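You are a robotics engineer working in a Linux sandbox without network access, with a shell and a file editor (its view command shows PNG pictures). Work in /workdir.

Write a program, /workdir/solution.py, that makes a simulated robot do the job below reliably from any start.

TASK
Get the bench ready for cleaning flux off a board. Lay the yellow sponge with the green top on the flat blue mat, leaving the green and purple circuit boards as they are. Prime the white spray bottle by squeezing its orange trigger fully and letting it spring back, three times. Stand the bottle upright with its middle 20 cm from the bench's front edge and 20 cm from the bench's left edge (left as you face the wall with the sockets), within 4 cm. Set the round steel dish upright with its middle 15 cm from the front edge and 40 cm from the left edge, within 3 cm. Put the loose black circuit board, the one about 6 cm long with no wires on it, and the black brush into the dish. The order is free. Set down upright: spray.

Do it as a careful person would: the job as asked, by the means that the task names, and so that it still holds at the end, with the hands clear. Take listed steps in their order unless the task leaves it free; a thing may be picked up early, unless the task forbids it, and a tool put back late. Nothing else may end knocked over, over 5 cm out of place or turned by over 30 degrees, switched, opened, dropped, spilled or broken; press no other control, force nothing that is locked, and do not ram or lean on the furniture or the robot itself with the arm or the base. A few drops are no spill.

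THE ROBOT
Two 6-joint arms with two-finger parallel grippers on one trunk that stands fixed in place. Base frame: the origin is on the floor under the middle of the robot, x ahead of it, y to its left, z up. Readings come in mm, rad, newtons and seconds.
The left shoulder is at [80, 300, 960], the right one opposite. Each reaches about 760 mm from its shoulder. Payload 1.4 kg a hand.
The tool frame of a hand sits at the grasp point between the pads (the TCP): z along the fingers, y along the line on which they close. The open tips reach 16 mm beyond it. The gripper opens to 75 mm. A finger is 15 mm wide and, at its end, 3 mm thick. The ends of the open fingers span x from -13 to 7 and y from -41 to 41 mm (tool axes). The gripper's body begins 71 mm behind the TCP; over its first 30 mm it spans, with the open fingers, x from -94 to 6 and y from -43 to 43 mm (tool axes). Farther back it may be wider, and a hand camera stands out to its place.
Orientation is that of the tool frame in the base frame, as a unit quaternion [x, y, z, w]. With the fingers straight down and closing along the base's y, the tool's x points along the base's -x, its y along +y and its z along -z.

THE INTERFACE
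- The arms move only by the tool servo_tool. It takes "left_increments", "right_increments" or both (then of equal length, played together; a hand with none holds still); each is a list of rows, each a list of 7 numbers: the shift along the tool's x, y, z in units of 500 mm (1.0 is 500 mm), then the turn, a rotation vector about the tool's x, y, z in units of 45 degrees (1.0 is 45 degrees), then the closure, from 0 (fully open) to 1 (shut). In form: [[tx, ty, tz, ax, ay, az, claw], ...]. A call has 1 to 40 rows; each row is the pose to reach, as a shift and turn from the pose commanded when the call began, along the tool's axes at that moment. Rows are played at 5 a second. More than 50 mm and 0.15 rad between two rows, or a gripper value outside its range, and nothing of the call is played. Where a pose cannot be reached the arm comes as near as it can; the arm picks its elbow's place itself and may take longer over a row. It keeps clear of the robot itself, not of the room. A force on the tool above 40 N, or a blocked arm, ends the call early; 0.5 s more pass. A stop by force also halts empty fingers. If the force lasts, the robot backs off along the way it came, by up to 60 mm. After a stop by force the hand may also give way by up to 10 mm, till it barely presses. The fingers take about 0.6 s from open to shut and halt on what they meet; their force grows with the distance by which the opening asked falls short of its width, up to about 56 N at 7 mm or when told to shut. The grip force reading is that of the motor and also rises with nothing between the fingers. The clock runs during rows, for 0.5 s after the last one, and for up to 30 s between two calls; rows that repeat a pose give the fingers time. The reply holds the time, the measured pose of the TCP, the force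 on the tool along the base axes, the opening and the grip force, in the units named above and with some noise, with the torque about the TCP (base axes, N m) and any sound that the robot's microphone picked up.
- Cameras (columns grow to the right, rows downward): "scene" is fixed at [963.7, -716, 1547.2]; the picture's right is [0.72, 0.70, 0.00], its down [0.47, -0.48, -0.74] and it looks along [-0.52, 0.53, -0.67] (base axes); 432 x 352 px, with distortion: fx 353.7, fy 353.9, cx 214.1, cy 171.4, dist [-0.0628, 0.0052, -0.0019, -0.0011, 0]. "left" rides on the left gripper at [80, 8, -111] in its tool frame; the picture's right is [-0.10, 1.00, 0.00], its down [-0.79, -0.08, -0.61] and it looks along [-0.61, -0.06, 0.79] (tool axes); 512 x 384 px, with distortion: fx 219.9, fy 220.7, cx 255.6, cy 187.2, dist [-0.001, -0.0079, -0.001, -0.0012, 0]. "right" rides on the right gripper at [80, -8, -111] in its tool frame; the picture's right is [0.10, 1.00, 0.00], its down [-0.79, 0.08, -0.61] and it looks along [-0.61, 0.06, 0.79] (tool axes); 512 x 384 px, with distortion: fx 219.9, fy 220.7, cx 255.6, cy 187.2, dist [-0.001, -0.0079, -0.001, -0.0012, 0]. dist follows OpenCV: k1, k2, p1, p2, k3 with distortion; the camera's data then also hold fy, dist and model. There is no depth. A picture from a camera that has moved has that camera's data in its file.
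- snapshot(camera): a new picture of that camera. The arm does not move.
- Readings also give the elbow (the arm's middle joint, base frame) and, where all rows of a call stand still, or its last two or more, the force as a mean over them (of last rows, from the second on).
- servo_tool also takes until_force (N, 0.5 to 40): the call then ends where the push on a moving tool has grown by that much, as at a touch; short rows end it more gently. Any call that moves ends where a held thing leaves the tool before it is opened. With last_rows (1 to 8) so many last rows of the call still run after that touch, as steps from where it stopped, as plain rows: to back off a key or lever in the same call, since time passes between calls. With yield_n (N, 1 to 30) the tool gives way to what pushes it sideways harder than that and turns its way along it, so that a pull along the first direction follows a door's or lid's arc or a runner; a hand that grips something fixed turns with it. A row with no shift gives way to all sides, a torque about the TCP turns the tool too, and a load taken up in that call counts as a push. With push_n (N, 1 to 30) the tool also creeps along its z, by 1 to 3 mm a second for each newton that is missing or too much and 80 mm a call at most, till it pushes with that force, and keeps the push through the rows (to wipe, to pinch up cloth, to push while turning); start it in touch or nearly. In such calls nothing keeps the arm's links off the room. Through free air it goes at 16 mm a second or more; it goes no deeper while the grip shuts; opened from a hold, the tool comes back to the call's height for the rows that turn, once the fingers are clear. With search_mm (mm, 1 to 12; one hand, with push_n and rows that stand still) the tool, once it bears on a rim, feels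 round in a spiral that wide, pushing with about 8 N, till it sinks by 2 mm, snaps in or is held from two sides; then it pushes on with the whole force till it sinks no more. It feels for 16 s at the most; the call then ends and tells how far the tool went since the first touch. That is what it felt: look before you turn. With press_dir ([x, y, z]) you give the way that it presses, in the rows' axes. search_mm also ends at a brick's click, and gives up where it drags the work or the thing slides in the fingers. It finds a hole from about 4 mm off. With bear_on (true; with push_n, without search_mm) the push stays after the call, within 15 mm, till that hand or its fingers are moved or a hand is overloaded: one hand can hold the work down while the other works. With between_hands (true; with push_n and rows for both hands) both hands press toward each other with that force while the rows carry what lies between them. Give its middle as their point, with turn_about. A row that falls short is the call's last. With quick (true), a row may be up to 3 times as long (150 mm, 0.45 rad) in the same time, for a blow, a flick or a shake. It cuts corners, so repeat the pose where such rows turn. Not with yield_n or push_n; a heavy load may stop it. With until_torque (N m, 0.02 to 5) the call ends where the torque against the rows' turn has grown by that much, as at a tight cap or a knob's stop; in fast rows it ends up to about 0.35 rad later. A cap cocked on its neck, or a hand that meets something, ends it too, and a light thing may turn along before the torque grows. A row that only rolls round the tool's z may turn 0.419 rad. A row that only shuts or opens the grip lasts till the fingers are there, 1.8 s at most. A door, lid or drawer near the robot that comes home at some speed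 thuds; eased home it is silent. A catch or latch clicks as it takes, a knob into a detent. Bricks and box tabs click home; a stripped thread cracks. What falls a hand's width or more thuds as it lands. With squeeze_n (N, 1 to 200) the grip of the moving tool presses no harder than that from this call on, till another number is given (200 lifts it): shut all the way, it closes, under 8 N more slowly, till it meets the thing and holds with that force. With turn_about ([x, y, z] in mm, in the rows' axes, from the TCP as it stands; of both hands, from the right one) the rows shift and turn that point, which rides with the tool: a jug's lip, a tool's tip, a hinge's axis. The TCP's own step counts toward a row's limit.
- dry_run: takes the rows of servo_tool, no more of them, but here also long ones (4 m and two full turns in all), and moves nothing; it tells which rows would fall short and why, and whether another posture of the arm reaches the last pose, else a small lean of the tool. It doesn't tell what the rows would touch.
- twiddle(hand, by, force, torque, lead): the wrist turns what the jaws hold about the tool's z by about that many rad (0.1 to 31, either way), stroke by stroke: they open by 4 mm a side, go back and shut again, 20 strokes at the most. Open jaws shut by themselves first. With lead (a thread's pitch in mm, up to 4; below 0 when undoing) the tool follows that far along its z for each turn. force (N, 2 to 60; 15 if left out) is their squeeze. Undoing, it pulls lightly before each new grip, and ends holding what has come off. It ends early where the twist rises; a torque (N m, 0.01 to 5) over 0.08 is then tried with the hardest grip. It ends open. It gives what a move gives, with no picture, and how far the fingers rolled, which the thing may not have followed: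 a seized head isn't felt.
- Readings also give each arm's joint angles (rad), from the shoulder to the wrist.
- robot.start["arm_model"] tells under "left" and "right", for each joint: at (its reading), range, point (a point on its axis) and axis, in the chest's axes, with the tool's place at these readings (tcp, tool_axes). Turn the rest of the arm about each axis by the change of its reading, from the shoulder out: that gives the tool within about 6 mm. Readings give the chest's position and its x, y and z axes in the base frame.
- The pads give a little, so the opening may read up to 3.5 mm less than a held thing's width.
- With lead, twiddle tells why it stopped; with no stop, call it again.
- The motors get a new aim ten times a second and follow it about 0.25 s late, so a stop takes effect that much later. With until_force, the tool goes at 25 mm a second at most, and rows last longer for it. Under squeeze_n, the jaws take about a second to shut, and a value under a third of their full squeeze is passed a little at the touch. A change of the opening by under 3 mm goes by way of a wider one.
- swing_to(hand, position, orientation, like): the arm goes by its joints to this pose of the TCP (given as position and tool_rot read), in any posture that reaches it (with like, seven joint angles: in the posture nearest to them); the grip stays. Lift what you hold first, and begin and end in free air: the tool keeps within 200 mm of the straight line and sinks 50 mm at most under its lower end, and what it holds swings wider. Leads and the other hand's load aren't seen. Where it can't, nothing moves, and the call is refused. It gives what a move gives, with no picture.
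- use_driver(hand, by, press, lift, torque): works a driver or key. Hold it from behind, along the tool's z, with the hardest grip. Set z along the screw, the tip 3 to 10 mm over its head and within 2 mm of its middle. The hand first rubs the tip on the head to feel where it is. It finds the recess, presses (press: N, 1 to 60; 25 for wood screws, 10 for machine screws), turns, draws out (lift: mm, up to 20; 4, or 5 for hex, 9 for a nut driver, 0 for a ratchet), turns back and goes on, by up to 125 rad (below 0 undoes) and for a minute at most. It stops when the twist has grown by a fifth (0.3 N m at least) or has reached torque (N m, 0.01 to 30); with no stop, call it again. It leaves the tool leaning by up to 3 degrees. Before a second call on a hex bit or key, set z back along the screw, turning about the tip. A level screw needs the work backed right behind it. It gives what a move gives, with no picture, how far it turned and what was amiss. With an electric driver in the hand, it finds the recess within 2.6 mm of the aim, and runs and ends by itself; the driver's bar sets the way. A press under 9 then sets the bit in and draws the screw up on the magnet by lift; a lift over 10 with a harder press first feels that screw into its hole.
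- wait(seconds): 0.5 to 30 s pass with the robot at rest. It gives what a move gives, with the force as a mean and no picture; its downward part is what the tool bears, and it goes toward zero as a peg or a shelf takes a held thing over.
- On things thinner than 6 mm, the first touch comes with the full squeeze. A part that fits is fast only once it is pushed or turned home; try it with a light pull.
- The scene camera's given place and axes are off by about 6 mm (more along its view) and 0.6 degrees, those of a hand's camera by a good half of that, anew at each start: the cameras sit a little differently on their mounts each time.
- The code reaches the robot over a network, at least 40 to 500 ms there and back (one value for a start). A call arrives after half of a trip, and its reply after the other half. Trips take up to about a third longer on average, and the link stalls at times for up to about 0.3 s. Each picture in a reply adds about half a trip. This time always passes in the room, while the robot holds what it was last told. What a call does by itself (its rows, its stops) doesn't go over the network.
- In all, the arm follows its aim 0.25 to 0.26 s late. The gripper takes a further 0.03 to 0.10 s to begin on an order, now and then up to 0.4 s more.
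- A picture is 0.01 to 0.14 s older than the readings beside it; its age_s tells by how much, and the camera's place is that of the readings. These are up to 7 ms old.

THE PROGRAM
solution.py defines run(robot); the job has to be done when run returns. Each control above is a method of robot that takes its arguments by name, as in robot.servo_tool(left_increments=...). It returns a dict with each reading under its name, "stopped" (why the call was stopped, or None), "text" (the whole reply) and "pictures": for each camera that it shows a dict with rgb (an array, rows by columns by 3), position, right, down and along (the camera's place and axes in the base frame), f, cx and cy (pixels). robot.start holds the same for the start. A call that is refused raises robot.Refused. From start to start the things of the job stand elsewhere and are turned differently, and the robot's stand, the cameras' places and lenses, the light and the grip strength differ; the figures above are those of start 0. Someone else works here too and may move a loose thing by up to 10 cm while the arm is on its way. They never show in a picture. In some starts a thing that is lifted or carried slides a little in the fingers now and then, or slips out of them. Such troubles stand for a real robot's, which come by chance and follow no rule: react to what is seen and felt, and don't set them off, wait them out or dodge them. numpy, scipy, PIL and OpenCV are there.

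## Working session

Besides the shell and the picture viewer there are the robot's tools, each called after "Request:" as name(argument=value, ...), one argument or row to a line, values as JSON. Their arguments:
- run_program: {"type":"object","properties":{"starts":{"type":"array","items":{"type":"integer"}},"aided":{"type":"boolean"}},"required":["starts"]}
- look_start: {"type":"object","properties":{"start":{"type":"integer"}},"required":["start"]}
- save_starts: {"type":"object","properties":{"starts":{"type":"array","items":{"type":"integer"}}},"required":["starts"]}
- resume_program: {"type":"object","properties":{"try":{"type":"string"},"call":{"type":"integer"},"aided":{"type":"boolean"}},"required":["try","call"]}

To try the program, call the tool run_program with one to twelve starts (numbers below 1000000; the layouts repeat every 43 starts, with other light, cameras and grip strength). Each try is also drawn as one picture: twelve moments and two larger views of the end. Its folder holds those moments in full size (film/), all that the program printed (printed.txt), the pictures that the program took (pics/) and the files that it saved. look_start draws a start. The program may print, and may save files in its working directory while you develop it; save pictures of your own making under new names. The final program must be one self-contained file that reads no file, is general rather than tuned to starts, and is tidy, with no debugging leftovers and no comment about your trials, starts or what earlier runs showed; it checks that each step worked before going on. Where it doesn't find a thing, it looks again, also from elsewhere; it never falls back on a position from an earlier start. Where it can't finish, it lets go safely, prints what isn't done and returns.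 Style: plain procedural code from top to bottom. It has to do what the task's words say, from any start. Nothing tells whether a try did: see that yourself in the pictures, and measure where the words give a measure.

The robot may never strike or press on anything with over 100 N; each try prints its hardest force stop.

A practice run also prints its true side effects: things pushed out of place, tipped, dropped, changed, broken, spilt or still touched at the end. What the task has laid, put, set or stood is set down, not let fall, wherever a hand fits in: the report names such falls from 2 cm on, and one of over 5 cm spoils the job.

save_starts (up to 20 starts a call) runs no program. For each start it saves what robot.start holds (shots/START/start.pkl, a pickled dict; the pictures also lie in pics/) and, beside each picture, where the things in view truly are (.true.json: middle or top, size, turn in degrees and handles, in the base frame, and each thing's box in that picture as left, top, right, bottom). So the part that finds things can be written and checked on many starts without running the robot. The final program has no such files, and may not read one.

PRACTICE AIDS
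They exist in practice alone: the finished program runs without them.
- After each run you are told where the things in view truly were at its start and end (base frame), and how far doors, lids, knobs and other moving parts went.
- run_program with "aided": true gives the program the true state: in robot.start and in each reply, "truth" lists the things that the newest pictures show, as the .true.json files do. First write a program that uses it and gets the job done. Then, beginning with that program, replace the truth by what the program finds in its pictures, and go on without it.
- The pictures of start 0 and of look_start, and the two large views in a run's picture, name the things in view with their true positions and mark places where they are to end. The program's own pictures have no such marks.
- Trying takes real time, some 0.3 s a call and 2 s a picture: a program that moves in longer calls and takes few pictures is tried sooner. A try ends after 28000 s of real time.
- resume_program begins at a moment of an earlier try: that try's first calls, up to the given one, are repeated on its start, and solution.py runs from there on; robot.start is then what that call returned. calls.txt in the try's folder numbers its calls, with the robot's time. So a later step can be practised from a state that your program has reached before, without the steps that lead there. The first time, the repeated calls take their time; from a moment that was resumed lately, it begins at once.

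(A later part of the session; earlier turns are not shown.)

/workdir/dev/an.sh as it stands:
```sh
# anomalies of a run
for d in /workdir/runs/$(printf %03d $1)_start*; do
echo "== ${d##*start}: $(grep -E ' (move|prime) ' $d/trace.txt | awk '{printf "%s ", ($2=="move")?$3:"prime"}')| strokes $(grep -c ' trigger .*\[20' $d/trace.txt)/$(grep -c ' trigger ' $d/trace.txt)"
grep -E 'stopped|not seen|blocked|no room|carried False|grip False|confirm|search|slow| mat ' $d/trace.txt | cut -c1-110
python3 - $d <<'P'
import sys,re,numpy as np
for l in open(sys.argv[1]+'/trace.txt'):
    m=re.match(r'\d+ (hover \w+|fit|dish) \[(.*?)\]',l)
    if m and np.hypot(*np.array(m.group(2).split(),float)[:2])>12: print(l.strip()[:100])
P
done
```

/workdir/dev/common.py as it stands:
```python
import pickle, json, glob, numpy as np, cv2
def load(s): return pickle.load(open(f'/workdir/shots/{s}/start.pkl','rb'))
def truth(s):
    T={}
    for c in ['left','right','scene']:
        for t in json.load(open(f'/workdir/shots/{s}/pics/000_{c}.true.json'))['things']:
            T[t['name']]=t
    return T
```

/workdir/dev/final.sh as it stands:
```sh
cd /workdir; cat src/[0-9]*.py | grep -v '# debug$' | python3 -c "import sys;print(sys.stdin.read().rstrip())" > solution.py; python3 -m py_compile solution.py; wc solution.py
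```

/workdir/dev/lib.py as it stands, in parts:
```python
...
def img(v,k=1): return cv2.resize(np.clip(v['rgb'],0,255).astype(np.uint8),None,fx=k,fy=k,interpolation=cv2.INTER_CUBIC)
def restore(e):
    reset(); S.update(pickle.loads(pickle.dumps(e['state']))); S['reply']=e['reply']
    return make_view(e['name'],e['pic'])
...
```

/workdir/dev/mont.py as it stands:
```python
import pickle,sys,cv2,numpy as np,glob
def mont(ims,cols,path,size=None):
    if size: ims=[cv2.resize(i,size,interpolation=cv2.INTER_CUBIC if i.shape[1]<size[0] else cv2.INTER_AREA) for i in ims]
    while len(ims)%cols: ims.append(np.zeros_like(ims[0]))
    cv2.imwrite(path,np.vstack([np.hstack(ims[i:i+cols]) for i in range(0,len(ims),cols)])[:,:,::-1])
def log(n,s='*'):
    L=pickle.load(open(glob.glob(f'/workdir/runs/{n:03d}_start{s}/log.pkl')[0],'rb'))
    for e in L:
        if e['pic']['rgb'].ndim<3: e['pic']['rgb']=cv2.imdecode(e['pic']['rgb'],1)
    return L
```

Request:
run_program(
  starts=[430,440,442,443,50,269,1035,1038,1049,1055,1060,1061],
  aided=true,
)

```text
start 430: the program ran to its end; ended at 455 s after 218 calls; force stops 0; side effects: none; picture: runs/027_start430/film.png
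truly, at the start (base frame, mm): sponge middle [513.0, 57.0, 816.0]; blue heat-proof board middle [725.0, -20.0, 802.0], turned -90.0 degrees; flux remover spray middle [636.0, 261.0, 912.0], turned -128.0 degrees; flux remover spray trigger middle [655.0, 285.0, 980.0], turned to -0.0 degrees (shut 0.0, open 20.0); bench left corner top [550.0, 70.0, 800.0], turned -90.0 degrees; parts dish middle [473.0, -199.0, 821.0], turned 140.0 degrees; spare controller board middle [611.0, -364.0, 806.0], turned -51.0 degrees; flux brush middle [524.0, -516.0, 805.0], turned -134.0 degrees
truly, at the end (base frame, mm): sponge middle [694.0, 88.0, 820.0]; blue heat-proof board middle [725.0, -20.0, 802.0], turned -90.0 degrees; flux remover spray middle [576.0, 96.0, 912.0], turned -141.0 degrees; flux remover spray trigger middle [599.0, 116.0, 980.0], turned to -0.0 degrees (shut 0.0, open 20.0); bench left corner top [550.0, 70.0, 800.0], turned -90.0 degrees; parts dish middle [528.0, -92.0, 821.0], turned 141.0 degrees; spare controller board middle [517.0, -62.0, 820.0], turned 20.0 degrees; flux brush middle [527.0, -92.0, 838.0], turned -151.0 degrees
truly, parts that move: flux remover spray trigger turns from 0 (shut) to 20 (open) degrees: -0 at the start, -0 to 20 on the way, -0 at the end; station heat dial turns from -80 (shut) to 80 (open) degrees: -80 at the start, -80 to -80 on the way, -80 at the end; station power key slides from 0 (shut) to 2 (open) mm: -0 at the start, -0 to -0 on the way, -0 at the end
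All done.

start 440: the program ran to its end; ended at 436 s after 220 calls; force stops 0; side effects: none; picture: runs/027_start440/film.png
truly, at the start (base frame, mm): sponge middle [434.0, -45.0, 816.0]; blue heat-proof board middle [625.0, -20.0, 802.0], turned -90.0 degrees; flux remover spray middle [399.0, 166.0, 912.0], turned -19.0 degrees; flux remover spray trigger middle [370.0, 175.0, 980.0], turned to -0.0 degrees (shut 0.0, open 20.0); bench left corner top [450.0, 70.0, 800.0], turned -90.0 degrees; parts dish middle [364.0, -241.0, 821.0], turned -75.0 degrees; spare controller board middle [553.0, -326.0, 806.0], turned 129.0 degrees; flux brush middle [504.0, -324.0, 805.0], turned -92.0 degrees; purple pasted board middle [615.0, -85.0, 806.0], turned -98.0 degrees
truly, at the end (base frame, mm): sponge middle [603.0, 94.0, 820.0]; blue heat-proof board middle [625.0, -20.0, 802.0], turned -90.0 degrees; flux remover spray middle [463.0, 102.0, 912.0], turned 9.0 degrees; flux remover spray trigger middle [432.0, 97.0, 980.0], turned to -0.0 degrees (shut 0.0, open 20.0); bench left corner top [450.0, 70.0, 800.0], turned -90.0 degrees; parts dish middle [422.0, -94.0, 821.0], turned -84.0 degrees; spare controller board middle [407.0, -67.0, 820.0], turned -151.0 degrees; flux brush middle [421.0, -94.0, 838.0], turned -150.0 degrees
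truly, parts that move: flux remover spray trigger turns from 0 (shut) to 20 (open) degrees: -0 at the start, -0 to 20 on the way, -0 at the end; station heat dial turns from -80 (shut) to 80 (open) degrees: -80 at the start, -80 to -80 on the way, -80 at the end; station power key slides from 0 (shut) to 2 (open) mm: -0 at the start, -0 to -0 on the way, -0 at the end
All done.

start 442: the program ran to its end; ended at 470 s after 228 calls; force stops 0; side effects: none; picture: runs/027_start442/film.png
truly, at the start (base frame, mm): sponge middle [364.0, 74.0, 816.0]; blue heat-proof board middle [675.0, 80.0, 802.0], turned -90.0 degrees; flux remover spray middle [519.0, 270.0, 912.0], turned -102.0 degrees; flux remover spray trigger middle [525.0, 300.0, 980.0], turned to -0.0 degrees (shut 0.0, open 20.0); bench left corner top [500.0, 170.0, 800.0], turned -90.0 degrees; parts dish middle [472.0, -190.0, 821.0], turned -175.0 degrees; spare controller board middle [675.0, -93.0, 806.0], turned 66.0 degrees; flux brush middle [457.0, -428.0, 805.0], turned -134.0 degrees; M3 screw middle [665.0, -214.0, 803.0], turned -160.0 degrees; black shrink sleeve middle [745.0, -220.0, 802.0], turned 10.0 degrees; red shrink sleeve middle [770.0, -180.0, 802.0], turned -25.0 degrees; purple pasted board middle [665.0, 15.0, 806.0], turned -98.0 degrees
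truly, at the end (base frame, mm): sponge middle [647.0, 190.0, 820.0]; blue heat-proof board middle [675.0, 80.0, 802.0], turned -90.0 degrees; flux remover spray middle [525.0, 198.0, 912.0], turned -130.0 degrees; flux remover spray trigger middle [544.0, 222.0, 980.0], turned to -0.0 degrees (shut 0.0, open 20.0); bench left corner top [500.0, 170.0, 800.0], turned -90.0 degrees; parts dish middle [477.0, 4.0, 821.0], turned -165.0 degrees; spare controller board middle [501.0, -15.0, 820.0], turned 39.0 degrees; flux brush middle [476.0, 5.0, 837.0], turned -140.0 degrees
truly, parts that move: flux remover spray trigger turns from 0 (shut) to 20 (open) degrees: -0 at the start, -0 to 20 on the way, -0 at the end; station heat dial turns from -80 (shut) to 80 (open) degrees: -80 at the start, -80 to -80 on the way, -80 at the end; station power key slides from 0 (shut) to 2 (open) mm: -0 at the start, -0 to -0 on the way, -0 at the end
All done.

start 443: the program ran to its end; ended at 539 s after 222 calls; force stops 0; side effects: none; picture: runs/027_start443/film.png
truly, at the start (base frame, mm): sponge middle [500.0, 179.0, 816.0]; blue heat-proof board middle [725.0, 80.0, 802.0], turned -90.0 degrees; flux remover spray middle [468.0, 309.0, 912.0], turned -59.0 degrees; flux remover spray trigger middle [452.0, 336.0, 980.0], turned to -0.0 degrees (shut 0.0, open 20.0); bench left corner top [550.0, 170.0, 800.0], turned -90.0 degrees; parts dish middle [443.0, -110.0, 821.0], turned -102.0 degrees; spare controller board middle [612.0, -262.0, 806.0], turned -46.0 degrees; flux brush middle [610.0, -403.0, 805.0], turned -115.0 degrees; black shrink sleeve middle [795.0, -220.0, 802.0], turned 10.0 degrees
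truly, at the end (base frame, mm): sponge middle [701.0, 190.0, 820.0]; blue heat-proof board middle [725.0, 80.0, 802.0], turned -90.0 degrees; flux remover spray middle [569.0, 210.0, 912.0], turned -48.0 degrees; flux remover spray trigger middle [548.0, 233.0, 980.0], turned to -0.0 degrees (shut 0.0, open 20.0); bench left corner top [550.0, 170.0, 800.0], turned -90.0 degrees; parts dish middle [532.0, 8.0, 821.0], turned -98.0 degrees; spare controller board middle [554.0, -16.0, 820.0], turned 29.0 degrees; flux brush middle [536.0, 4.0, 840.0], turned -150.0 degrees
truly, parts that move: flux remover spray trigger turns from 0 (shut) to 20 (open) degrees: -0 at the start, -0 to 20 on the way, -0 at the end; station heat dial turns from -80 (shut) to 80 (open) degrees: -80 at the start, -80 to -80 on the way, -80 at the end
All done.

start 50: the program ran to its end; ended at 462 s after 227 calls; force stops 0; side effects: none; picture: runs/027_start50/film.png
truly, at the start (base frame, mm): sponge middle [445.0, 123.0, 816.0]; blue heat-proof board middle [675.0, 80.0, 802.0], turned -90.0 degrees; flux remover spray middle [441.0, 285.0, 912.0], turned 100.0 degrees; flux remover spray trigger middle [447.0, 254.0, 980.0], turned to -0.0 degrees (shut 0.0, open 20.0); bench left corner top [500.0, 170.0, 800.0], turned -90.0 degrees; parts dish middle [413.0, -163.0, 821.0], turned -1.0 degrees; spare controller board middle [566.0, -312.0, 806.0], turned 72.0 degrees; flux brush middle [475.0, -411.0, 805.0], turned 85.0 degrees; black shrink sleeve middle [745.0, -220.0, 802.0], turned 10.0 degrees; iron cord middle [755.0, 352.0, 806.0]; red shrink sleeve middle [770.0, -180.0, 802.0], turned -25.0 degrees; green power board middle [675.0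, 120.0, 809.0], turned -84.0 degrees; purple pasted board middle [665.0, 15.0, 806.0], turned -98.0 degrees
truly, at the end (base frame, mm): sponge middle [702.0, -33.0, 820.0]; blue heat-proof board middle [675.0, 80.0, 802.0], turned -90.0 degrees; flux remover spray middle [523.0, 213.0, 912.0], turned 99.0 degrees; flux remover spray trigger middle [528.0, 183.0, 980.0], turned to -0.0 degrees (shut 0.0, open 20.0); bench left corner top [500.0, 170.0, 800.0], turned -90.0 degrees; parts dish middle [484.0, 11.0, 821.0], turned 5.0 degrees; spare controller board middle [468.0, 37.0, 820.0], turned 40.0 degrees; flux brush middle [485.0, 10.0, 838.0], turned 50.0 degrees
truly, parts that move: flux remover spray trigger turns from 0 (shut) to 20 (open) degrees: -0 at the start, -0 to 20 on the way, -0 at the end; station power key slides from 0 (shut) to 2 (open) mm: -0 at the start, -0 to -0 on the way, -0 at the end; station heat dial turns from -80 (shut) to 80 (open) degrees: -80 at the start, -80 to -80 on the way, -80 at the end; fume fan power key slides from 0 (shut) to 2 (open) mm: -0 at the start, -0 to -0 on the way, -0 at the end; hot plate power key slides from 0 (shut) to 2 (open) mm: -0 at the start, -0 to -0 on the way, -0 at the end
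All done.

start 269: the program ran to its end; ended at 478 s after 224 calls; force stops 0; side effects: none; picture: runs/027_start269/film.png
truly, at the start (base frame, mm): sponge middle [400.0, 87.0, 816.0]; blue heat-proof board middle [675.0, 30.0, 802.0], turned -90.0 degrees; flux remover spray middle [555.0, 255.0, 912.0], turned -88.0 degrees; flux remover spray trigger middle [554.0, 286.0, 980.0], turned to -0.0 degrees (shut 0.0, open 20.0); bench left corner top [500.0, 120.0, 800.0], turned -90.0 degrees; parts dish middle [414.0, -254.0, 821.0], turned 153.0 degrees; spare controller board middle [599.0, -323.0, 806.0], turned -154.0 degrees; flux brush middle [476.0, -427.0, 805.0], turned -155.0 degrees
truly, at the end (base frame, mm): sponge middle [653.0, 137.0, 820.0]; blue heat-proof board middle [675.0, 30.0, 802.0], turned -90.0 degrees; flux remover spray middle [520.0, 158.0, 912.0], turned -51.0 degrees; flux remover spray trigger middle [501.0, 182.0, 980.0], turned to -0.0 degrees (shut 0.0, open 20.0); parts dish middle [479.0, -40.0, 821.0], turned 161.0 degrees; spare controller board middle [497.0, -65.0, 820.0], turned -151.0 degrees; flux brush middle [479.0, -39.0, 838.0], turned -161.0 degrees
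truly, parts that move: flux remover spray trigger turns from 0 (shut) to 20 (open) degrees: -0 at the start, -0 to 20 on the way, -0 at the end; station heat dial turns from -80 (shut) to 80 (open) degrees: -80 at the start, -80 to -80 on the way, -80 at the end; station power key slides from 0 (shut) to 2 (open) mm: -0 at the start, -0 to -0 on the way, -0 at the end
All done.

start 1035: the program ran to its end; ended at 480 s after 224 calls; force stops 0; side effects: none; picture: runs/027_start1035/film.png
truly, at the start (base frame, mm): sponge middle [399.0, -77.0, 816.0]; blue heat-proof board middle [675.0, -20.0, 802.0], turned -90.0 degrees; flux remover spray middle [468.0, 251.0, 912.0], turned 83.0 degrees; flux remover spray trigger middle [464.0, 221.0, 980.0], turned to -0.0 degrees (shut 0.0, open 20.0); bench left corner top [500.0, 70.0, 800.0], turned -90.0 degrees; parts dish middle [482.0, -259.0, 821.0], turned -82.0 degrees; spare controller board middle [599.0, -238.0, 806.0], turned -91.0 degrees; flux brush middle [505.0, -459.0, 805.0], turned -104.0 degrees
truly, at the end (base frame, mm): sponge middle [650.0, 91.0, 820.0]; blue heat-proof board middle [675.0, -20.0, 802.0], turned -90.0 degrees; flux remover spray middle [526.0, 101.0, 912.0], turned 67.0 degrees; flux remover spray trigger middle [514.0, 72.0, 980.0], turned to -0.0 degrees (shut 0.0, open 20.0); bench left corner top [500.0, 70.0, 800.0], turned -90.0 degrees; parts dish middle [479.0, -90.0, 821.0], turned -80.0 degrees; spare controller board middle [495.0, -117.0, 820.0], turned -150.0 degrees; flux brush middle [477.0, -90.0, 838.0], turned -141.0 degrees
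truly, parts that move: flux remover spray trigger turns from 0 (shut) to 20 (open) degrees: -0 at the start, -0 to 20 on the way, -0 at the end; station heat dial turns from -80 (shut) to 80 (open) degrees: -80 at the start, -80 to -80 on the way, -80 at the end
All done.

start 1038: the program ran to its end; ended at 456 s after 225 calls; force stops 0; side effects: none; picture: runs/027_start1038/film.png
truly, at the start (base frame, mm): sponge middle [369.0, -20.0, 816.0]; blue heat-proof board middle [675.0, 30.0, 802.0], turned -90.0 degrees; flux remover spray middle [486.0, 179.0, 912.0], turned 6.0 degrees; flux remover spray trigger middle [455.0, 176.0, 980.0], turned to -0.0 degrees (shut 0.0, open 20.0); bench left corner top [500.0, 120.0, 800.0], turned -90.0 degrees; parts dish middle [438.0, -185.0, 821.0], turned -177.0 degrees; spare controller board middle [613.0, -178.0, 806.0], turned 99.0 degrees; flux brush middle [580.0, -359.0, 805.0], turned 117.0 degrees
truly, at the end (base frame, mm): sponge middle [699.0, -85.0, 820.0]; blue heat-proof board middle [675.0, 30.0, 802.0], turned -90.0 degrees; flux remover spray middle [513.0, 147.0, 912.0], turned 23.0 degrees; flux remover spray trigger middle [485.0, 135.0, 980.0], turned to -0.0 degrees (shut 0.0, open 20.0); bench left corner top [500.0, 120.0, 800.0], turned -90.0 degrees; parts dish middle [473.0, -47.0, 821.0], turned 177.0 degrees; spare controller board middle [454.0, -21.0, 820.0], turned 39.0 degrees; flux brush middle [472.0, -47.0, 838.0], turned -150.0 degrees
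truly, parts that move: flux remover spray trigger turns from 0 (shut) to 20 (open) degrees: -0 at the start, -0 to 20 on the way, -0 at the end; station heat dial turns from -80 (shut) to 80 (open) degrees: -80 at the start, -80 to -80 on the way, -80 at the end; station power key slides from 0 (shut) to 2 (open) mm: -0 at the start, -0 to -0 on the way, -0 at the end
All done.

start 1049: the program ran to its end; ended at 445 s after 222 calls; force stops 0; side effects: none; picture: runs/027_start1049/film.png
truly, at the start (base frame, mm): sponge middle [533.0, 206.0, 816.0]; blue heat-proof board middle [725.0, 80.0, 802.0], turned -90.0 degrees; flux remover spray middle [419.0, 336.0, 912.0], turned -3.0 degrees; flux remover spray trigger middle [388.0, 338.0, 980.0], turned to -0.0 degrees (shut 0.0, open 20.0); bench left corner top [550.0, 170.0, 800.0], turned -90.0 degrees; parts dish middle [467.0, -82.0, 821.0], turned -105.0 degrees; spare controller board middle [653.0, -261.0, 806.0], turned 115.0 degrees; flux brush middle [427.0, -383.0, 805.0], turned -130.0 degrees; black shrink sleeve middle [795.0, -220.0, 802.0], turned 10.0 degrees; red shrink sleeve middle [820.0, -180.0, 802.0], turned -25.0 degrees
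truly, at the end (base frame, mm): sponge middle [703.0, 192.0, 820.0]; blue heat-proof board middle [725.0, 80.0, 802.0], turned -90.0 degrees; flux remover spray middle [571.0, 194.0, 912.0], turned 1.0 degrees; flux remover spray trigger middle [540.0, 194.0, 980.0], turned to -0.0 degrees (shut 0.0, open 20.0); bench left corner top [550.0, 170.0, 800.0], turned -90.0 degrees; parts dish middle [533.0, 8.0, 821.0], turned -109.0 degrees; spare controller board middle [512.0, 22.0, 820.0], turned 60.0 degrees; flux brush middle [531.0, 8.0, 838.0], turned -120.0 degrees
truly, parts that move: flux remover spray trigger turns from 0 (shut) to 20 (open) degrees: -0 at the start, -0 to 20 on the way, -0 at the end; station heat dial turns from -80 (shut) to 80 (open) degrees: -80 at the start, -80 to -80 on the way, -80 at the end; station power key slides from 0 (shut) to 2 (open) mm: -0 at the start, -0 to -0 on the way, -0 at the end
All done.

start 1055: the program ran to its end; ended at 443 s after 207 calls; force stops 0; side effects: none; picture: runs/027_start1055/film.png
truly, at the start (base frame, mm): sponge middle [479.0, -6.0, 816.0]; blue heat-proof board middle [675.0, -20.0, 802.0], turned -90.0 degrees; flux remover spray middle [596.0, 251.0, 912.0], turned -107.0 degrees; flux remover spray trigger middle [604.0, 280.0, 980.0], turned to -0.0 degrees (shut 0.0, open 20.0); bench left corner top [500.0, 70.0, 800.0], turned -90.0 degrees; parts dish middle [436.0, -167.0, 821.0], turned -86.0 degrees; spare controller board middle [548.0, -404.0, 806.0], turned -165.0 degrees; flux brush middle [509.0, -312.0, 805.0], turned -137.0 degrees; iron cord middle [755.0, 252.0, 806.0]; green power board middle [675.0, 20.0, 809.0], turned -84.0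 degrees
truly, at the end (base frame, mm): sponge middle [652.0, 89.0, 820.0]; blue heat-proof board middle [675.0, -20.0, 802.0], turned -90.0 degrees; flux remover spray middle [531.0, 104.0, 912.0], turned -146.0 degrees; flux remover spray trigger middle [557.0, 122.0, 980.0], turned to -0.0 degrees (shut 0.0, open 20.0); bench left corner top [500.0, 70.0, 800.0], turned -90.0 degrees; parts dish middle [469.0, -101.0, 821.0], turned -96.0 degrees; spare controller board middle [458.0, -70.0, 820.0], turned -160.0 degrees; flux brush middle [469.0, -101.0, 837.0], turned -148.0 degrees
truly, parts that move: flux remover spray trigger turns from 0 (shut) to 20 (open) degrees: -0 at the start, -0 to 20 on the way, -0 at the end; station heat dial turns from -80 (shut) to 80 (open) degrees: -80 at the start, -80 to -80 on the way, -80 at the end; station power key slides from 0 (shut) to 2 (open) mm: -0 at the start, -0 to -0 on the way, -0 at the end
All done.

start 1060: the program ran to its end; ended at 509 s after 243 calls; force stops 0; side effects: none; picture: runs/027_start1060/film.png
truly, at the start (base frame, mm): sponge middle [401.0, 85.0, 816.0]; blue heat-proof board middle [675.0, 30.0, 802.0], turned -90.0 degrees; flux remover spray middle [417.0, 236.0, 912.0], turned 70.0 degrees; flux remover spray trigger middle [406.0, 207.0, 980.0], turned to -0.0 degrees (shut 0.0, open 20.0); bench left corner top [500.0, 120.0, 800.0], turned -90.0 degrees; parts dish middle [430.0, -217.0, 821.0], turned -168.0 degrees; spare controller board middle [569.0, -273.0, 806.0], turned 28.0 degrees; flux brush middle [548.0, -403.0, 805.0], turned 10.0 degrees
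truly, at the end (base frame, mm): sponge middle [700.0, -83.0, 820.0]; blue heat-proof board middle [676.0, 30.0, 802.0], turned -90.0 degrees; flux remover spray middle [528.0, 175.0, 912.0], turned -47.0 degrees; bench left corner top [500.0, 120.0, 800.0], turned -90.0 degrees; parts dish middle [486.0, -39.0, 821.0], turned -161.0 degrees; spare controller board middle [472.0, -11.0, 820.0], turned 30.0 degrees; flux brush middle [487.0, -38.0, 838.0], turned 10.0 degrees
truly, parts that move: flux remover spray trigger turns from 0 (shut) to 20 (open) degrees: -0 at the start, -0 to 20 on the way, -0 at the end; station heat dial turns from -80 (shut) to 80 (open) degrees: -80 at the start, -80 to -80 on the way, -80 at the end; station power key slides from 0 (shut) to 2 (open) mm: -0 at the start, -0 to -0 on the way, -0 at the end
All done.

start 1061: the program ran to its end; ended at 520 s after 247 calls; force stops 0; side effects: none; picture: runs/027_start1061/film.png
truly, at the start (base frame, mm): sponge middle [451.0, 87.0, 816.0]; blue heat-proof board middle [725.0, 80.0, 802.0], turned -90.0 degrees; flux remover spray middle [525.0, 347.0, 912.0], turned -118.0 degrees; flux remover spray trigger middle [539.0, 375.0, 980.0], turned to -0.0 degrees (shut 0.0, open 20.0); bench left corner top [550.0, 170.0, 800.0], turned -90.0 degrees; parts dish middle [456.0, -115.0, 821.0], turned -54.0 degrees; spare controller board middle [610.0, -277.0, 806.0], turned -112.0 degrees; flux brush middle [433.0, -410.0, 805.0], turned -104.0 degrees
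truly, at the end (base frame, mm): sponge middle [706.0, 194.0, 820.0]; blue heat-proof board middle [725.0, 80.0, 802.0], turned -90.0 degrees; flux remover spray middle [578.0, 200.0, 912.0], turned -144.0 degrees; flux remover spray trigger middle [603.0, 218.0, 980.0], turned to -0.0 degrees (shut 0.0, open 20.0); bench left corner top [550.0, 170.0, 800.0], turned -90.0 degrees; parts dish middle [533.0, 13.0, 821.0], turned -47.0 degrees; spare controller board middle [519.0, 45.0, 820.0], turned -139.0 degrees; flux brush middle [532.0, 13.0, 838.0], turned -130.0 degrees
truly, parts that move: flux remover spray trigger turns from 0 (shut) to 20 (open) degrees: -0 at the start, -0 to 20 on the way, -0 at the end; station heat dial turns from -80 (shut) to 80 (open) degrees: -80 at the start, -80 to -80 on the way, -80 at the end; station power key slides from 0 (shut) to 2 (open) mm: -0 at the start, -0 to -0 on the way, -0 at the end
All done.
```

```bash
cd /workdir; ls runs | awk -F_ '{print $1}' | uniq -c | tail -3; sh dev/an.sh 27; ls runs/027_start430
```

```text
      1 025
     10 026
     12 027
== 1035: sponge bottle prime dish board brush | strokes 3/3
== 1038: sponge bottle prime dish board brush | strokes 3/3
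== 1049: sponge bottle prime dish board brush | strokes 3/3
== 1055: sponge bottle prime dish board brush | strokes 3/3
== 1060: sponge bottle prime dish board brush | strokes 3/3
== 1061: sponge bottle bottle prime dish board brush | strokes 3/3
195 stopped: stopped in row 9 (left hand): the held thing left the tool; the commanded pose is now the measure
195 carried False 0.10 [0. 0. 0.]
== 269: sponge bottle prime dish board brush | strokes 3/3
== 430: sponge bottle prime dish dish board brush | strokes 3/3
283 hover dish [70.3 37.2  0. ]
== 440: sponge bottle prime dish board brush | strokes 3/3
== 442: sponge bottle prime dish board board brush | strokes 3/3
331 blocked [2.2 1.  7.3]
== 443: sponge bottle prime dish board brush | strokes 3/3
== 50: sponge bottle prime dish board brush | strokes 3/3
328 hover board [ -0.9 -12.8  -0. ]
calls.txt
film
film.png
joints.txt
log.pkl
pics
printed.txt
solution.py
state.pkl
trace.txt
```

View /workdir/runs/027_start1061/film.png

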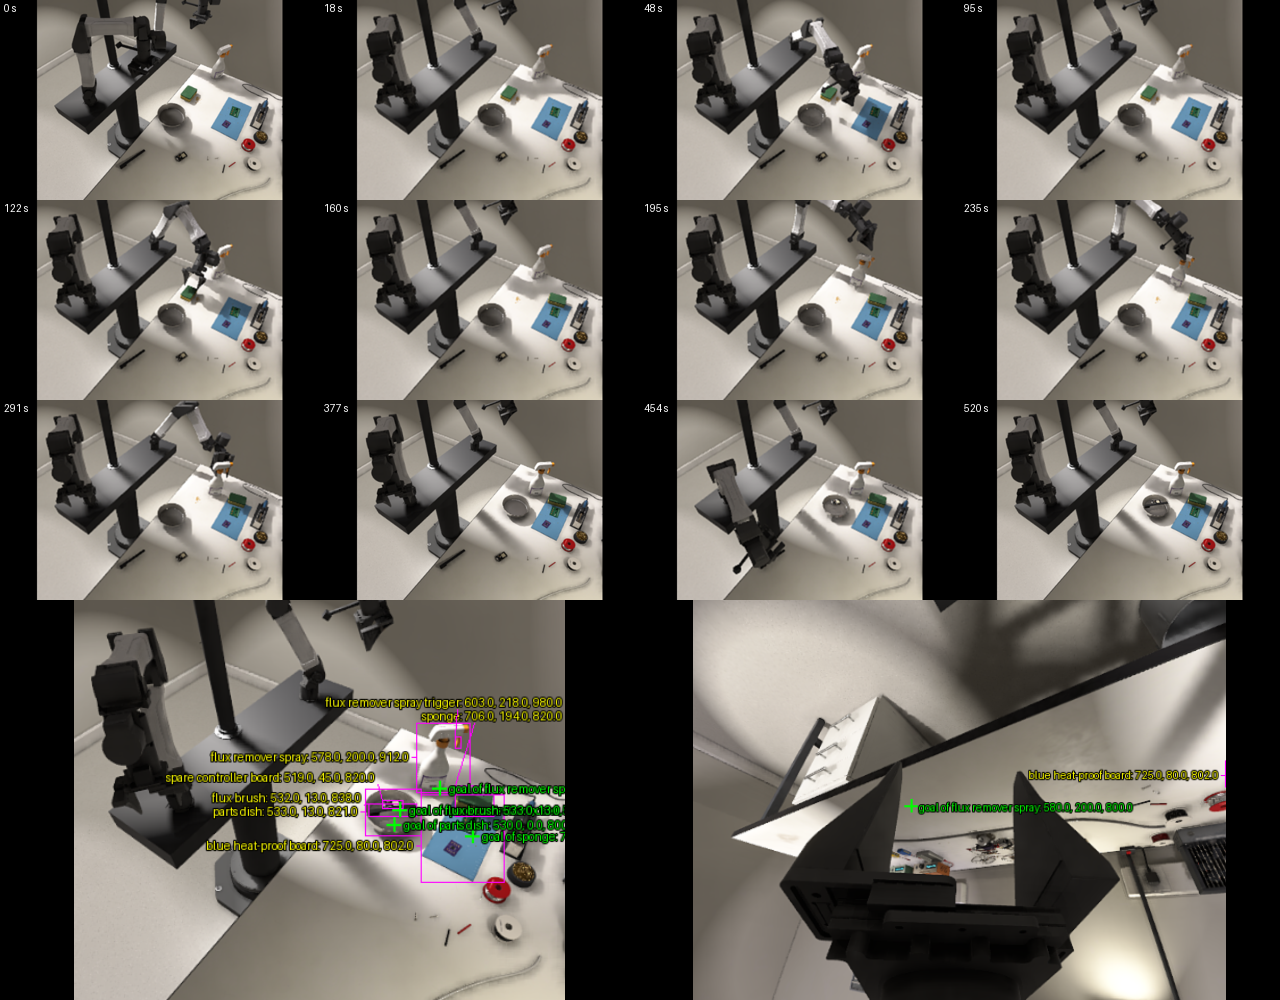

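```bash
cd /workdir; cat dev/tr.sh; cat dev/b1.py; echo; sh dev/tr.sh 27 1061 'xxxx' 170 | sed -n '/move bottle/,/prime/p' | head -50; echo; sh dev/tr.sh 27 442 'seg' 170 | sed -n '/move board/,/move brush/p'; echo;  sh dev/tr.sh 27 443 'xxx' 190 | sed -n '/move brush/,$p'
```

```text
for d in /workdir/runs/$(printf %03d $1)_start${2:-*}; do echo "== $d"; grep -Ev "${3:- (in|opened|above) }" $d/trace.txt | cut -c1-${4:-170}; cat $d/printed.txt | tail -n 8; done
from lib import *
for d in sorted(glob.glob('/workdir/runs/0*_start*/log.pkl')):
    r,s=d.split('/')[-2].split('_start');r,s=int(r),int(s)
    if r not in map(int,sys.argv[1:]): continue
    L=log(r,s);TT=[{t['name']:t for t in e['truth'] or []} for e in L]
    I=[i for i,e in enumerate(L) if e['tag']=='held brush']
    if not I: continue
    def rel(T):
        b,d=T['flux brush'],T['parts dish'];a=np.radians(b['yaw'])
        return ((np.array(b['centre'])-d['centre'])[:2]@turn(2,a)[:2,:2]).round(),b['centre'][2],b.get('tilt')
    ok=lambda T:'flux brush' in T and 'parts dish' in T
    print(r,s,'held',*(rel(TT[I[-1]]) if ok(TT[I[-1]]) else ''),'end',*rel([T for T in TT if ok(T)][-1]))
print([T for T in TT if ok(T)][-1]['flux brush'],[T for T in TT if ok(T)][-1]['parts dish'])

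160 move bottle left [518.4 342.5   1.2] [568.  216.9   5.2] 2.00 1.00 22 33.00
174 fit [-0.4  0.5 -0. ] 0.8067907
177 fit [-0.6  0.4 -0. ] 0.81191933
184 grip True 23.90 51.90 [-0.7  0.6 -1.2]
186   borne [-0.2  1.  -0.3] [-2.3 -0.2 -6.3]
188   lifted [0.2 0.1 1.3] [-4.4  0.9 -6.7]
190   seg [ 0.3 -1.4 -0.5] 23.80 [ 530.  309. 1041.] bottle [540. 314. 942.] y-146.0 t0
193   seg [-0.4 -1.  -2.7] 23.80 [ 540.  282. 1038.] bottle [551. 283. 940.] y-174.0 t1
195 stopped: stopped in row 9 (left hand): the held thing left the tool; the commanded pose is now the measured one
195   seg [0. 0. 0.] 0.10 [ 566.  257. 1080.] bottle [556. 271. 912.] y176.0 t0
195 carried False 0.10 [0. 0. 0.]
197 opened [-0.2 -0.2  0.9] [ 1.   0.1 -0.2]
206 check bottle [-3.  1.] z912 t0 | dish [-5.  1.] z821 t0 | board [-2. -1.] z806 t0 | brush [-4.  0.] z805 t7 | sponge [-1. -1.] z820 tNone
206 move bottle left [543.1 273.    0. ] [561.8 193.6   0.5] 2.22 1.00 22 33.00
222 fit [ 0.4 -0.3  0. ] 0.89146006
226 fit [ 1.2 -1.5  0. ] 0.8959909
233 grip True 24.00 51.90 [ 0.  -0.2  1.2]
235   borne [ 0.6 -0.1  2.4] [ 3.9 -0.4 -1.7]
237   lifted [ 1.5 -0.3  1.9] [ 1.6  1.1 -1.2]
240   seg [ 1.7 -0.9  1.4] 24.00 [ 559.  222. 1042.] bottle [566. 225. 944.] y-164.0 t0
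242   seg [ 1.1 -1.8  2.4] 24.00 [ 563.  192. 1043.] bottle [570. 197. 945.] y-150.0 t0
242 carried True 24.00 [1.2 0.6 2.5]
245 above [1.1 0.6 0.3] [ 1.5 -1.  -3. ]
245 settled [1.1 0.6 0.3] [ 1.5 -1.  -3. ]
247 down [2.1 0.2 2.7] [ 2.1 -1.5 -2.7]
252 opened [ 1.5 -0.5  1.7] [ 0.3 -0.7  0.2]
262 check bottle [-2.  3.] z912 t0 | dish [-5.  1.] z821 t0 | board [-2. -1.] z806 t0 | brush [-4. -0.] z805 t7 | sponge [-1. -1.] z820 tNone
262 prime left 1.50

313 move board right [673.  -97.7   1.2] [494.6 -21.8   0.7] 2.35 0.80 29 58.00
322 hover board [-2.3  6.8 -0. ]
331 blocked [2.2 1.  7.3]
339 check bottle [-4. -1.] z912 t0 | dish [-2. -2.] z821 t0 | board [-4.  2.] z806 t0 | brush [-5. -2.] z805 t7 | sponge [-1. -0.] z820 tNone
339 move board right [670.7 -90.8   1.2] [494.6 -21.8   0.7] 3.14 0.80 29 58.00
349 hover board [ 0.2 -0.2  0. ]
353 hover board [-2.7 -2.2 -0. ]
362 grip True 28.20 26.80 [ 2.2 -0.  -1.9]
364   lifted [-0.5 -0.8 -3.3] [ 3.2  0.3 -2.2]
368 carried True 28.20 [-0.1  1.1  0. ]
368 dish [-3.4  1.2  0. ]
371 above [0.7 1.1 0.2] [-0.1 -0.1  2.9]
371 settled [0.7 1.1 0.2] [-0.1 -0.1  2.9]
372 down [0.9 1.2 0.6] [-1.3 -1.   2.9]
374 opened [0.7 1.7 0.7] [-1.3 -0.5  0.8]
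383 check bottle [-4. -0.] z912 t0 | dish [-6. -1.] z821 t0 | board unseen | board [-9. -5.] z820 t0 | brush [-5. -2.] z805 t7 | sponge [-1. -0.] z820 tNone
396 in dish board 0.9233109
396 move brush right [ 451.8 -429.7    3.9] [474.7   3.    3.8] 0.64 0.40 9 58.00

457 move brush right [ 617.8 -401.6    4.3] [542.7   8.1   3.7] 2.22 0.70 9 58.00
470 hover brush [ 2.2 -2.  -0.1]
476 hover brush [-1.7  0.3  0. ]
488 grip True 4.70 36.10 [-0.5  0.6 -2.4]
490   lifted [-1.3  0.8 -4.5] [-0.9  0.3 -2.9]
493   seg [-1.8  0.7 -2.9] 4.70 [ 587. -268.  836.] brush [ 587. -269.  826.] y-147.0 t89
495   seg [-1.6  1.  -1.8] 4.70 [ 562. -131.  851.] brush [ 563. -133.  840.] y-149.0 t89
498   seg [-3.5  0.4 -2.9] 4.70 [535.   6. 874.] dish [532.   8. 821.] y-98.0 t0 board [554. -16. 820.] y29.0 t0 brush [538.   2. 864.] y-151.0 t89
499 carried True 4.70 [ 0.5 -1.  -0. ]
499 dish [-3.1 -0.7  0. ]
503 above [0.8 0.5 1.3] [ 0.2 -0.3  2.2]
503 settled [0.8 0.5 1.3] [ 0.2 -0.3  2.2]
505 down [ 0.4 -0.2  4.9] [-1.1 -0.4  4. ]
507 opened [ 0.3 -0.1  1.9] [-0.4 -0.2  2.2]
518 check bottle [4. 2.] z912 t0 | dish [ 8. -1.] z821 t0 | board unseen | board [10.  2.] z820 t0 | brush unseen | brush [4. 3.] z840 t112 | sponge [8. 1.] z820 tNone
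530 in dish brush 0.91
530 in dish board 0.86531305
538 final 3
All done.
```

```bash
cd /workdir/dev; cat > k2.py <<'EOF'
from lib import *
ims=[]
for s in (443,1061,430):
    L=log(27,s)
    e=[e for e in L if e['tag'] in('left brush',)][-1];v=restore(e);a=img(v)
    e=[e for e in L if e['tag'] in('inside',)][-1];v=restore(e);b=img(v)
    ims.append(np.hstack([a,b]))
    T={t['name']:t for e in L for t in (e['truth'] or [])}
    print(s,{k:x for k,x in T['flux brush'].items() if k!='box'},{k:x for k,x in T['parts dish'].items() if k!='box'})
cv2.imwrite('a.png',np.vstack(ims)[...,::-1])
EOF
python3 k2.py; python3 b1.py 27 | head -13
```

```text
443 {'name': 'flux brush', 'centre': [536.0, 4.0, 840.0], 'size': [136.0, 12.0, 18.0], 'yaw': -150.0, 'tilt': 112, 'foot_top_z': [827.0, 853.0]} {'name': 'parts dish', 'centre': [532.0, 8.0, 821.0], 'size': [150.0, 146.0, 42.0], 'yaw': -98.0, 'tilt': 0, 'foot_top_z': [800.0, 842.0]}
1061 {'name': 'flux brush', 'centre': [532.0, 13.0, 838.0], 'size': [136.0, 12.0, 18.0], 'yaw': -130.0, 'tilt': 6, 'foot_top_z': [821.0, 855.0]} {'name': 'parts dish', 'centre': [533.0, 13.0, 821.0], 'size': [150.0, 146.0, 42.0], 'yaw': -47.0, 'tilt': 0, 'foot_top_z': [800.0, 842.0]}
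430 {'name': 'flux brush', 'centre': [527.0, -92.0, 838.0], 'size': [136.0, 12.0, 18.0], 'yaw': -151.0, 'tilt': 15, 'foot_top_z': [819.0, 857.0]} {'name': 'parts dish', 'centre': [528.0, -92.0, 821.0], 'size': [150.0, 146.0, 42.0], 'yaw': 141.0, 'tilt': 0, 'foot_top_z': [800.0, 842.0]}
27 1035 held [1. 0.] 860.0 7 end [ 2. -1.] 838.0 7
27 1038 held [-4. -1.] 867.0 6 end [ 1. -0.] 838.0 6
27 1049 held [1. 0.] 863.0 7 end [ 1. -2.] 838.0 7
27 1055 held [0. 0.] 865.0 7 end [0. 0.] 837.0 28
27 1060 held [ 3. -1.] 862.0 7 end [1. 1.] 838.0 7
27 1061 held [3. 1.] 864.0 7 end [ 1. -1.] 838.0 6
27 269 held [-3. -1.] 863.0 6 end [-0. -1.] 838.0 6
27 430 held [ 3. -1.] 865.0 7 end [ 1. -0.] 838.0 15
27 440 held [ 2. -0.] 865.0 7 end [ 1. -0.] 838.0 7
27 442 held [-2.  1.] 864.0 6 end [ 0. -1.] 837.0 6
27 443 held [-5.  7.] 867.0 89 end [-1.  5.] 840.0 112
27 50 held [-2. -1.] 863.0 6 end [-0. -1.] 838.0 6
{'name': 'flux brush', 'centre': [485.0, 10.0, 838.0], 'size': [136.0, 12.0, 18.0], 'yaw': 50.0, 'tilt': 6, 'foot_top_z': [821.0, 855.0]} {'name': 'parts dish', 'centre': [484.0, 11.0, 821.0], 'size': [150.0, 146.0, 42.0], 'yaw': 5.0, 'tilt': 0, 'foot_top_z': [800.0, 842.0]}
```

View /workdir/dev/a.png

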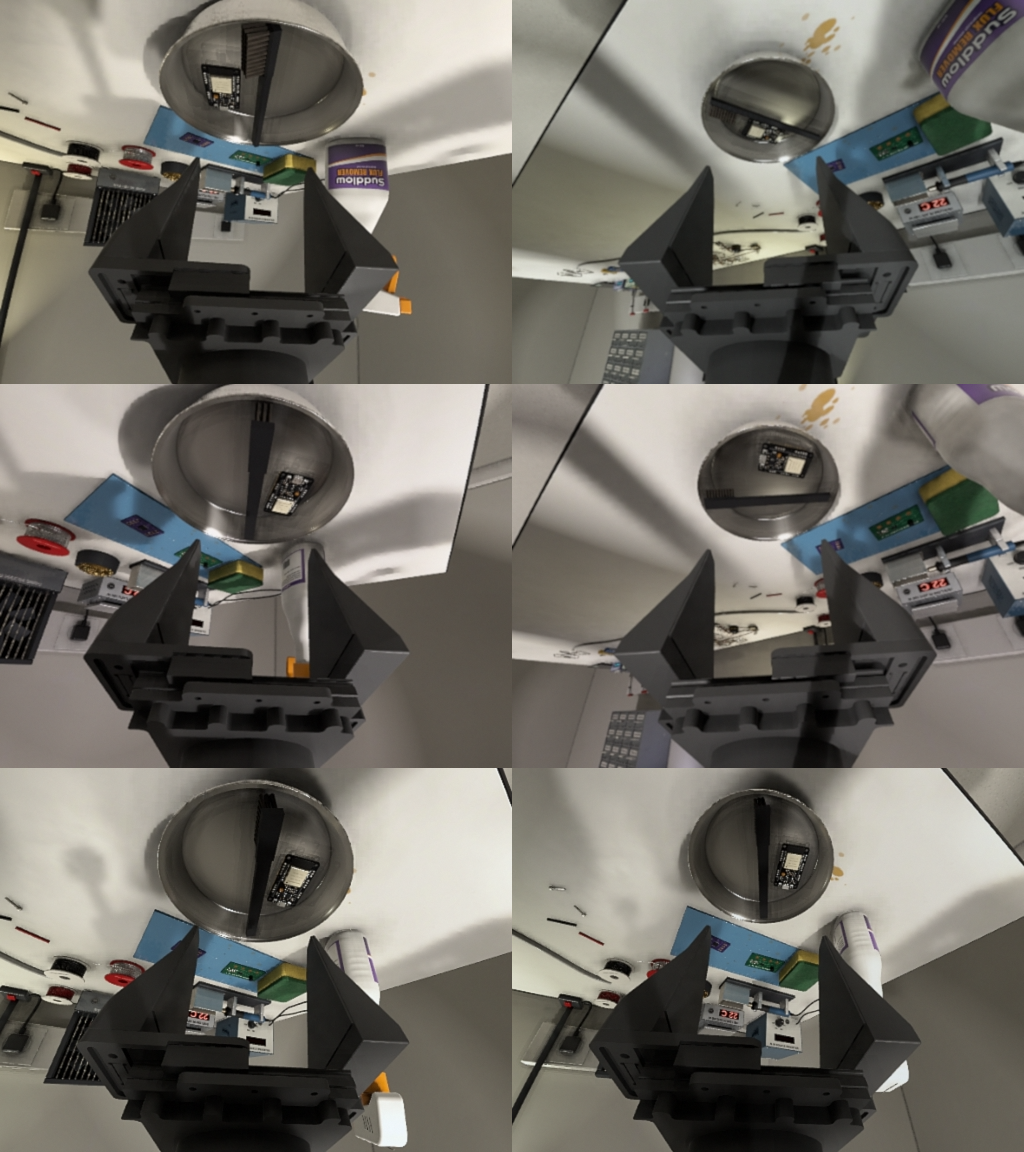

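```bash
cd /workdir/dev; python3 b1.py 9 10 11 12 13 14 15 16 17 18 19 20 21 22 23 24 25 2>&1 | cut -c1-150; cat mkexp.py; cat x2.py | head -30
```

```text
11 0 held [ 1. -0.] 865.0 6 end [0. 0.] 837.0 19
11 12 held [0. 0.] 862.0 7 end [0. 0.] 838.0 7
13 1 held [-1. -6.] 865.0 5 end [0. 0.] 838.0 6
13 3 held [ 6. -2.] 866.0 7 end [ 1. -1.] 838.0 8
13 9 held [ 0. -6.] 863.0 7 end [ 1. -0.] 837.0 8
14 18 held [ 4. -0.] 863.0 7 end [ 1. -1.] 836.0 7
14 5 held [-1.  3.] 860.0 6 end [1. 3.] 837.0 7
14 7 held [-1.  3.] 862.0 7 end [1. 2.] 838.0 7
16 11 held [0. 0.] 862.0 7 end [ 0. -1.] 837.0 7
16 14 held [3. 0.] 864.0 7 end [1. 1.] 838.0 7
16 25 held [-1. -3.] 866.0 6 end [-13.  -0.] 832.0 7
16 28 held [-2.  0.] 866.0 7 end [ 5. -1.] 831.0 18
16 7 held [-2.  2.] 862.0 6 end [0. 1.] 837.0 7
17 0 held [ 3. -4.] 866.0 7 end [-0. -1.] 838.0 6
17 10 held [ 1. -1.] 865.0 6 end [ 1. -1.] 838.0 7
17 11 held [ 1. -2.] 863.0 7 end [8. 3.] 831.0 18
17 12 held [0. 0.] 861.0 7 end [0. 0.] 838.0 7
17 13 held [-6.  7.] 862.0 90 end [-13.  -2.] 838.0 167
17 2 held [-2.  5.] 863.0 7 end [-8.  2.] 831.0 7
17 24 held [-1.  0.] 864.0 7 end [0. 0.] 838.0 7
17 8 held [1. 4.] 863.0 6 end [1. 3.] 837.0 9
21 1 held [-1. -2.] 866.0 6 end [ 0. -1.] 838.0 6
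21 15 held [-2.  9.] 862.0 88 end [-0.  6.] 841.0 89
21 16 held [ 7. -1.] 864.0 8 end [ 7. -5.] 831.0 18
21 22 held [1. 0.] 864.0 7 end [-10.   1.] 834.0 84
21 26 held [2. 4.] 862.0 7 end [1. 3.] 838.0 6
21 3 held [ 2. -0.] 866.0 7 end [1. 0.] 837.0 8
21 4 held [-5.  1.] 859.0 6 end [1. 1.] 837.0 7
21 5 held [2. 7.] 868.0 25 end [0. 2.] 836.0 45
21 6 held [ 1. -1.] 863.0 7 end [ 1. -1.] 838.0 7
21 67 held [3. 1.] 861.0 4 end [-1.  0.] 836.0 2
21 68 held [ 1. -2.] 865.0 6 end [-0. -1.] 838.0 6
21 9 held [7. 1.] 867.0 7 end [ 6. -1.] 831.0 18
22 14 held [-2. -3.] 863.0 6 end [-9.  0.] 831.0 7
22 17 held [-3.  4.] 863.0 7 end [-34.  13.] 833.0 9
22 18 held [-8.  1.] 861.0 7 end [-18.   2.] 832.0 7
22 19 held [-2. -0.] 862.0 7 end [1. 2.] 838.0 11
22 20 held [-7. -4.] 859.0 6 end [-10.   1.] 831.0 7
22 21 held [-8.  3.] 865.0 5 end [-13.   2.] 831.0 7
22 23 held [-6. -3.] 863.0 7 end [-9. -4.] 833.0 84
22 25 held [-6.  4.] 861.0 7 end [-13.   2.] 832.0 7
22 27 held [-3. -3.] 862.0 4 end [-6.  1.] 833.0 66
22 28 held [0. 1.] 862.0 7 end [0. 2.] 838.0 8
22 29 held [-7.  3.] 861.0 7 end [-18.   3.] 832.0 8
22 7 held [-6.  2.] 864.0 7 end [-12.   2.] 831.0 7
23 100 held [ 1. -1.] 865.0 7 end [1. 1.] 838.0 7
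23 111 held [2. 4.] 867.0 7 end [-0.  2.] 838.0 7
23 131 held [ 2. -1.] 864.0 7 end [1. 1.] 838.0 7
23 150 held [ 1. -1.] 864.0 7 end [1. 1.] 837.0 7
23 177 held [8. 4.] 869.0 90 end [14.  5.] 834.0 85
23 193 held [ 1. -4.] 864.0 6 end [0. 1.] 838.0 6
23 223 held [ 2. -1.] 859.0 7 end [1. 1.] 838.0 7
23 235 held [0. 0.] 864.0 6 end [ 1. -0.] 837.0 6
23 269 held [-4. -1.] 864.0 6 end [ 0. -1.] 837.0 8
23 283 held [2. 3.] 863.0 7 end [ 1. -1.] 838.0 6
23 310 held [5. 1.] 867.0 7 end [19.  7.] 834.0 20
23 327 held [4. 0.] 862.0 5 end [0. 1.] 838.0 5
{'name': 'flux brush', 'centre': [476.0, -427.0, 805.0], 'size': [136.0, 12.0, 18.0], 'yaw': -155.0, 'tilt': 7, 'foot_top_z': [788.0, 822.0]} {'name':
# python3 mkexp.py RUN START INDEX body.py : solution.py that goes on from a logged look
import sys,pickle,base64,os
from mont import log
e=log(int(sys.argv[1]),int(sys.argv[2]))[int(sys.argv[3])]
blob=base64.b64encode(pickle.dumps(e['state'])).decode()
open('/workdir/dev/exp.py','w').write(f'''
import base64
def B():
    t=[t for t in S["reply"].get("truth") or [] if t["name"]==NAMES["bottle"]]
    return t and (t[0]["centre"],t[0]["yaw"],t[0]["tilt"])
def run(robot):
    S.clear(); S.update({{"robot":robot,"reply":robot.start,"seen close":set(),"doubt":set(),"empty":[],"calibrated":True,"misses":[],"detours":{{}},"urgent":None,"eye":np.array([963.7,-716,1547.])}})
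    S.update(pickle.loads(base64.b64decode("{blob}")))
    try:
        body()
    finally:
        pickle.dump(LOG, open("log.pkl", "wb"))
'''+open(sys.argv[4]).read())
os.system('sh /workdir/dev/mk.sh dev/exp.py')

_grips = grips
def grips(name):
    return [dict(g, cost=g["cost"] - 2.8 if g["width"] > 25 else g["cost"] + 2) for g in _grips(name)] if name == "bottle" else _grips(name)
JOBS = {k: JOBS[k] for k in ("bottle",)}
```

```bash
cd /workdir; sh dev/final.sh; grep -nE 'debug|report\(|truth|tag|open\(|pickle|trial|start [0-9]|TODO|print\(' solution.py; python3 -m pyflakes solution.py 2>&1 | head; awk '{ if (length($0)>145) print FILENAME": "FNR": "length($0) }' solution.py; python3 - <<'EOF'
import ast,re,builtins
src=open('/workdir/solution.py').read();t=ast.parse(src)
defs=[n.name for n in t.body if isinstance(n,ast.FunctionDef)]
consts=[x.id for n in t.body if isinstance(n,ast.Assign) for tg in n.targets for x in ast.walk(tg) if isinstance(x,ast.Name)]
loads=[n.id for n in ast.walk(t) if isinstance(n,ast.Name) and isinstance(n.ctx,ast.Load)]
print('unused',[d for d in defs+consts if d not in loads],'dups',[d for d in set(defs) if defs.count(d)>1])
for f in t.body:
    if isinstance(f,ast.FunctionDef):
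        st={n.id for n in ast.walk(f) if isinstance(n,ast.Name) and isinstance(n.ctx,ast.Store)}|{a.arg for n in ast.walk(f) if isinstance(n,ast.arguments) for a in n.args+([n.kwarg] if n.kwarg else [])+([n.vararg] if n.vararg else [])}|{n.name for n in ast.walk(f) if isinstance(n,ast.FunctionDef) and n is not f}
        ld={n.id for n in ast.walk(f) if isinstance(n,ast.Name) and isinstance(n.ctx,ast.Load)}
        un=st-ld-{'_'}; und=ld-st-set(defs)-set(consts)-set(dir(builtins))-{'np','cv2','map_coordinates','least_squares','minimize','Rotation'}
        sh=st&set(defs)
        if un or und or sh: print(f.name,'unused',un,'undefined',und,'shadows',sh)
EOF
grep -n -B2 -A2 '^# -----' solution.py | head -80
```

```text
 1763 11924 86401 solution.py
1235:def footprint(name):
1245:    return footprint(name) @ np.swapaxes(turn(2, poses[..., 2]), -1, -2) + (poses * [1, 1, 0] + np.multiply.outer(lift, UP))[..., None, :]
1753:        print("Nothing is done: the mat and the bench's edges could not be made out.")
1763:    print("Not done: " + "; ".join(JOBS[job] for job in jobs) + "." if jobs else "All done.")
python3.13: No module named pyflakes
solution.py: 800: 149
unused ['closed', 'run'] dups []
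chain unused set() undefined set() shadows {'lower'}
between unused set() undefined set() shadows {'swing'}
joint_path unused set() undefined set() shadows {'swing'}
robot_in unused set() undefined set() shadows {'shift'}
blobs unused {'count'} undefined set() shadows set()
rim_strength unused set() undefined set() shadows {'outside'}
patch_misfit unused {'bench'} undefined set() shadows set()
peaks unused set() undefined set() shadows {'apart'}
viewpoints unused set() undefined set() shadows {'swing'}
close_views unused set() undefined set() shadows {'angles'}
goals unused set() undefined set() shadows {'keep'}
18-
19-
20:# ---------------------------------------------------------------- the arms
21-
22-SIDE = {"left": -1.0, "right": 1.0}
--
141-
142-
143:# ---------------------------------------------------------------- moving
144-
145-# By how much each joint trails its command; how much more for each mm of lever; how far it gives for each mm of the bottle's lever.
--
388-
389-
390:# ---------------------------------------------------------------- pictures
391-
392-
--
560-
561-
562:# ---------------------------------------------------------------- the bench, the mat and the arms' errors
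563-
564-
--
778-
779-
780:# ---------------------------------------------------------------- finding things
781-
782-
--
1041-        score = (ramp(np.minimum(one, other) - bar, 0.08, 0.3) * (bar > 0)).mean(1) - np.hypot(*poses.T[:2]) / 500
1042-    return poses[score.argmax()] + np.r_[middle, 0], score.max()
1043:# ---------------------------------------------------------------- looking from close by
1044-
1045-
--
1156-            break
1157-
1158:# ---------------------------------------------------------------- planning
1159-
1160-PINCH, TIP = np.array([2.0, 0.0, 10.0]), np.array([6.7, 0.0, 16.0])
--
1450-
1451-
1452:# ---------------------------------------------------------------- handling
1453-
1454-SQUEEZE = {"sponge": 3.5, "board": 30, "brush": 35, "dish": 200, "bottle": 200}
--
1649-
1650-
1651:# ---------------------------------------------------------------- the job
1652-
1653-ROUNDS = 20
```

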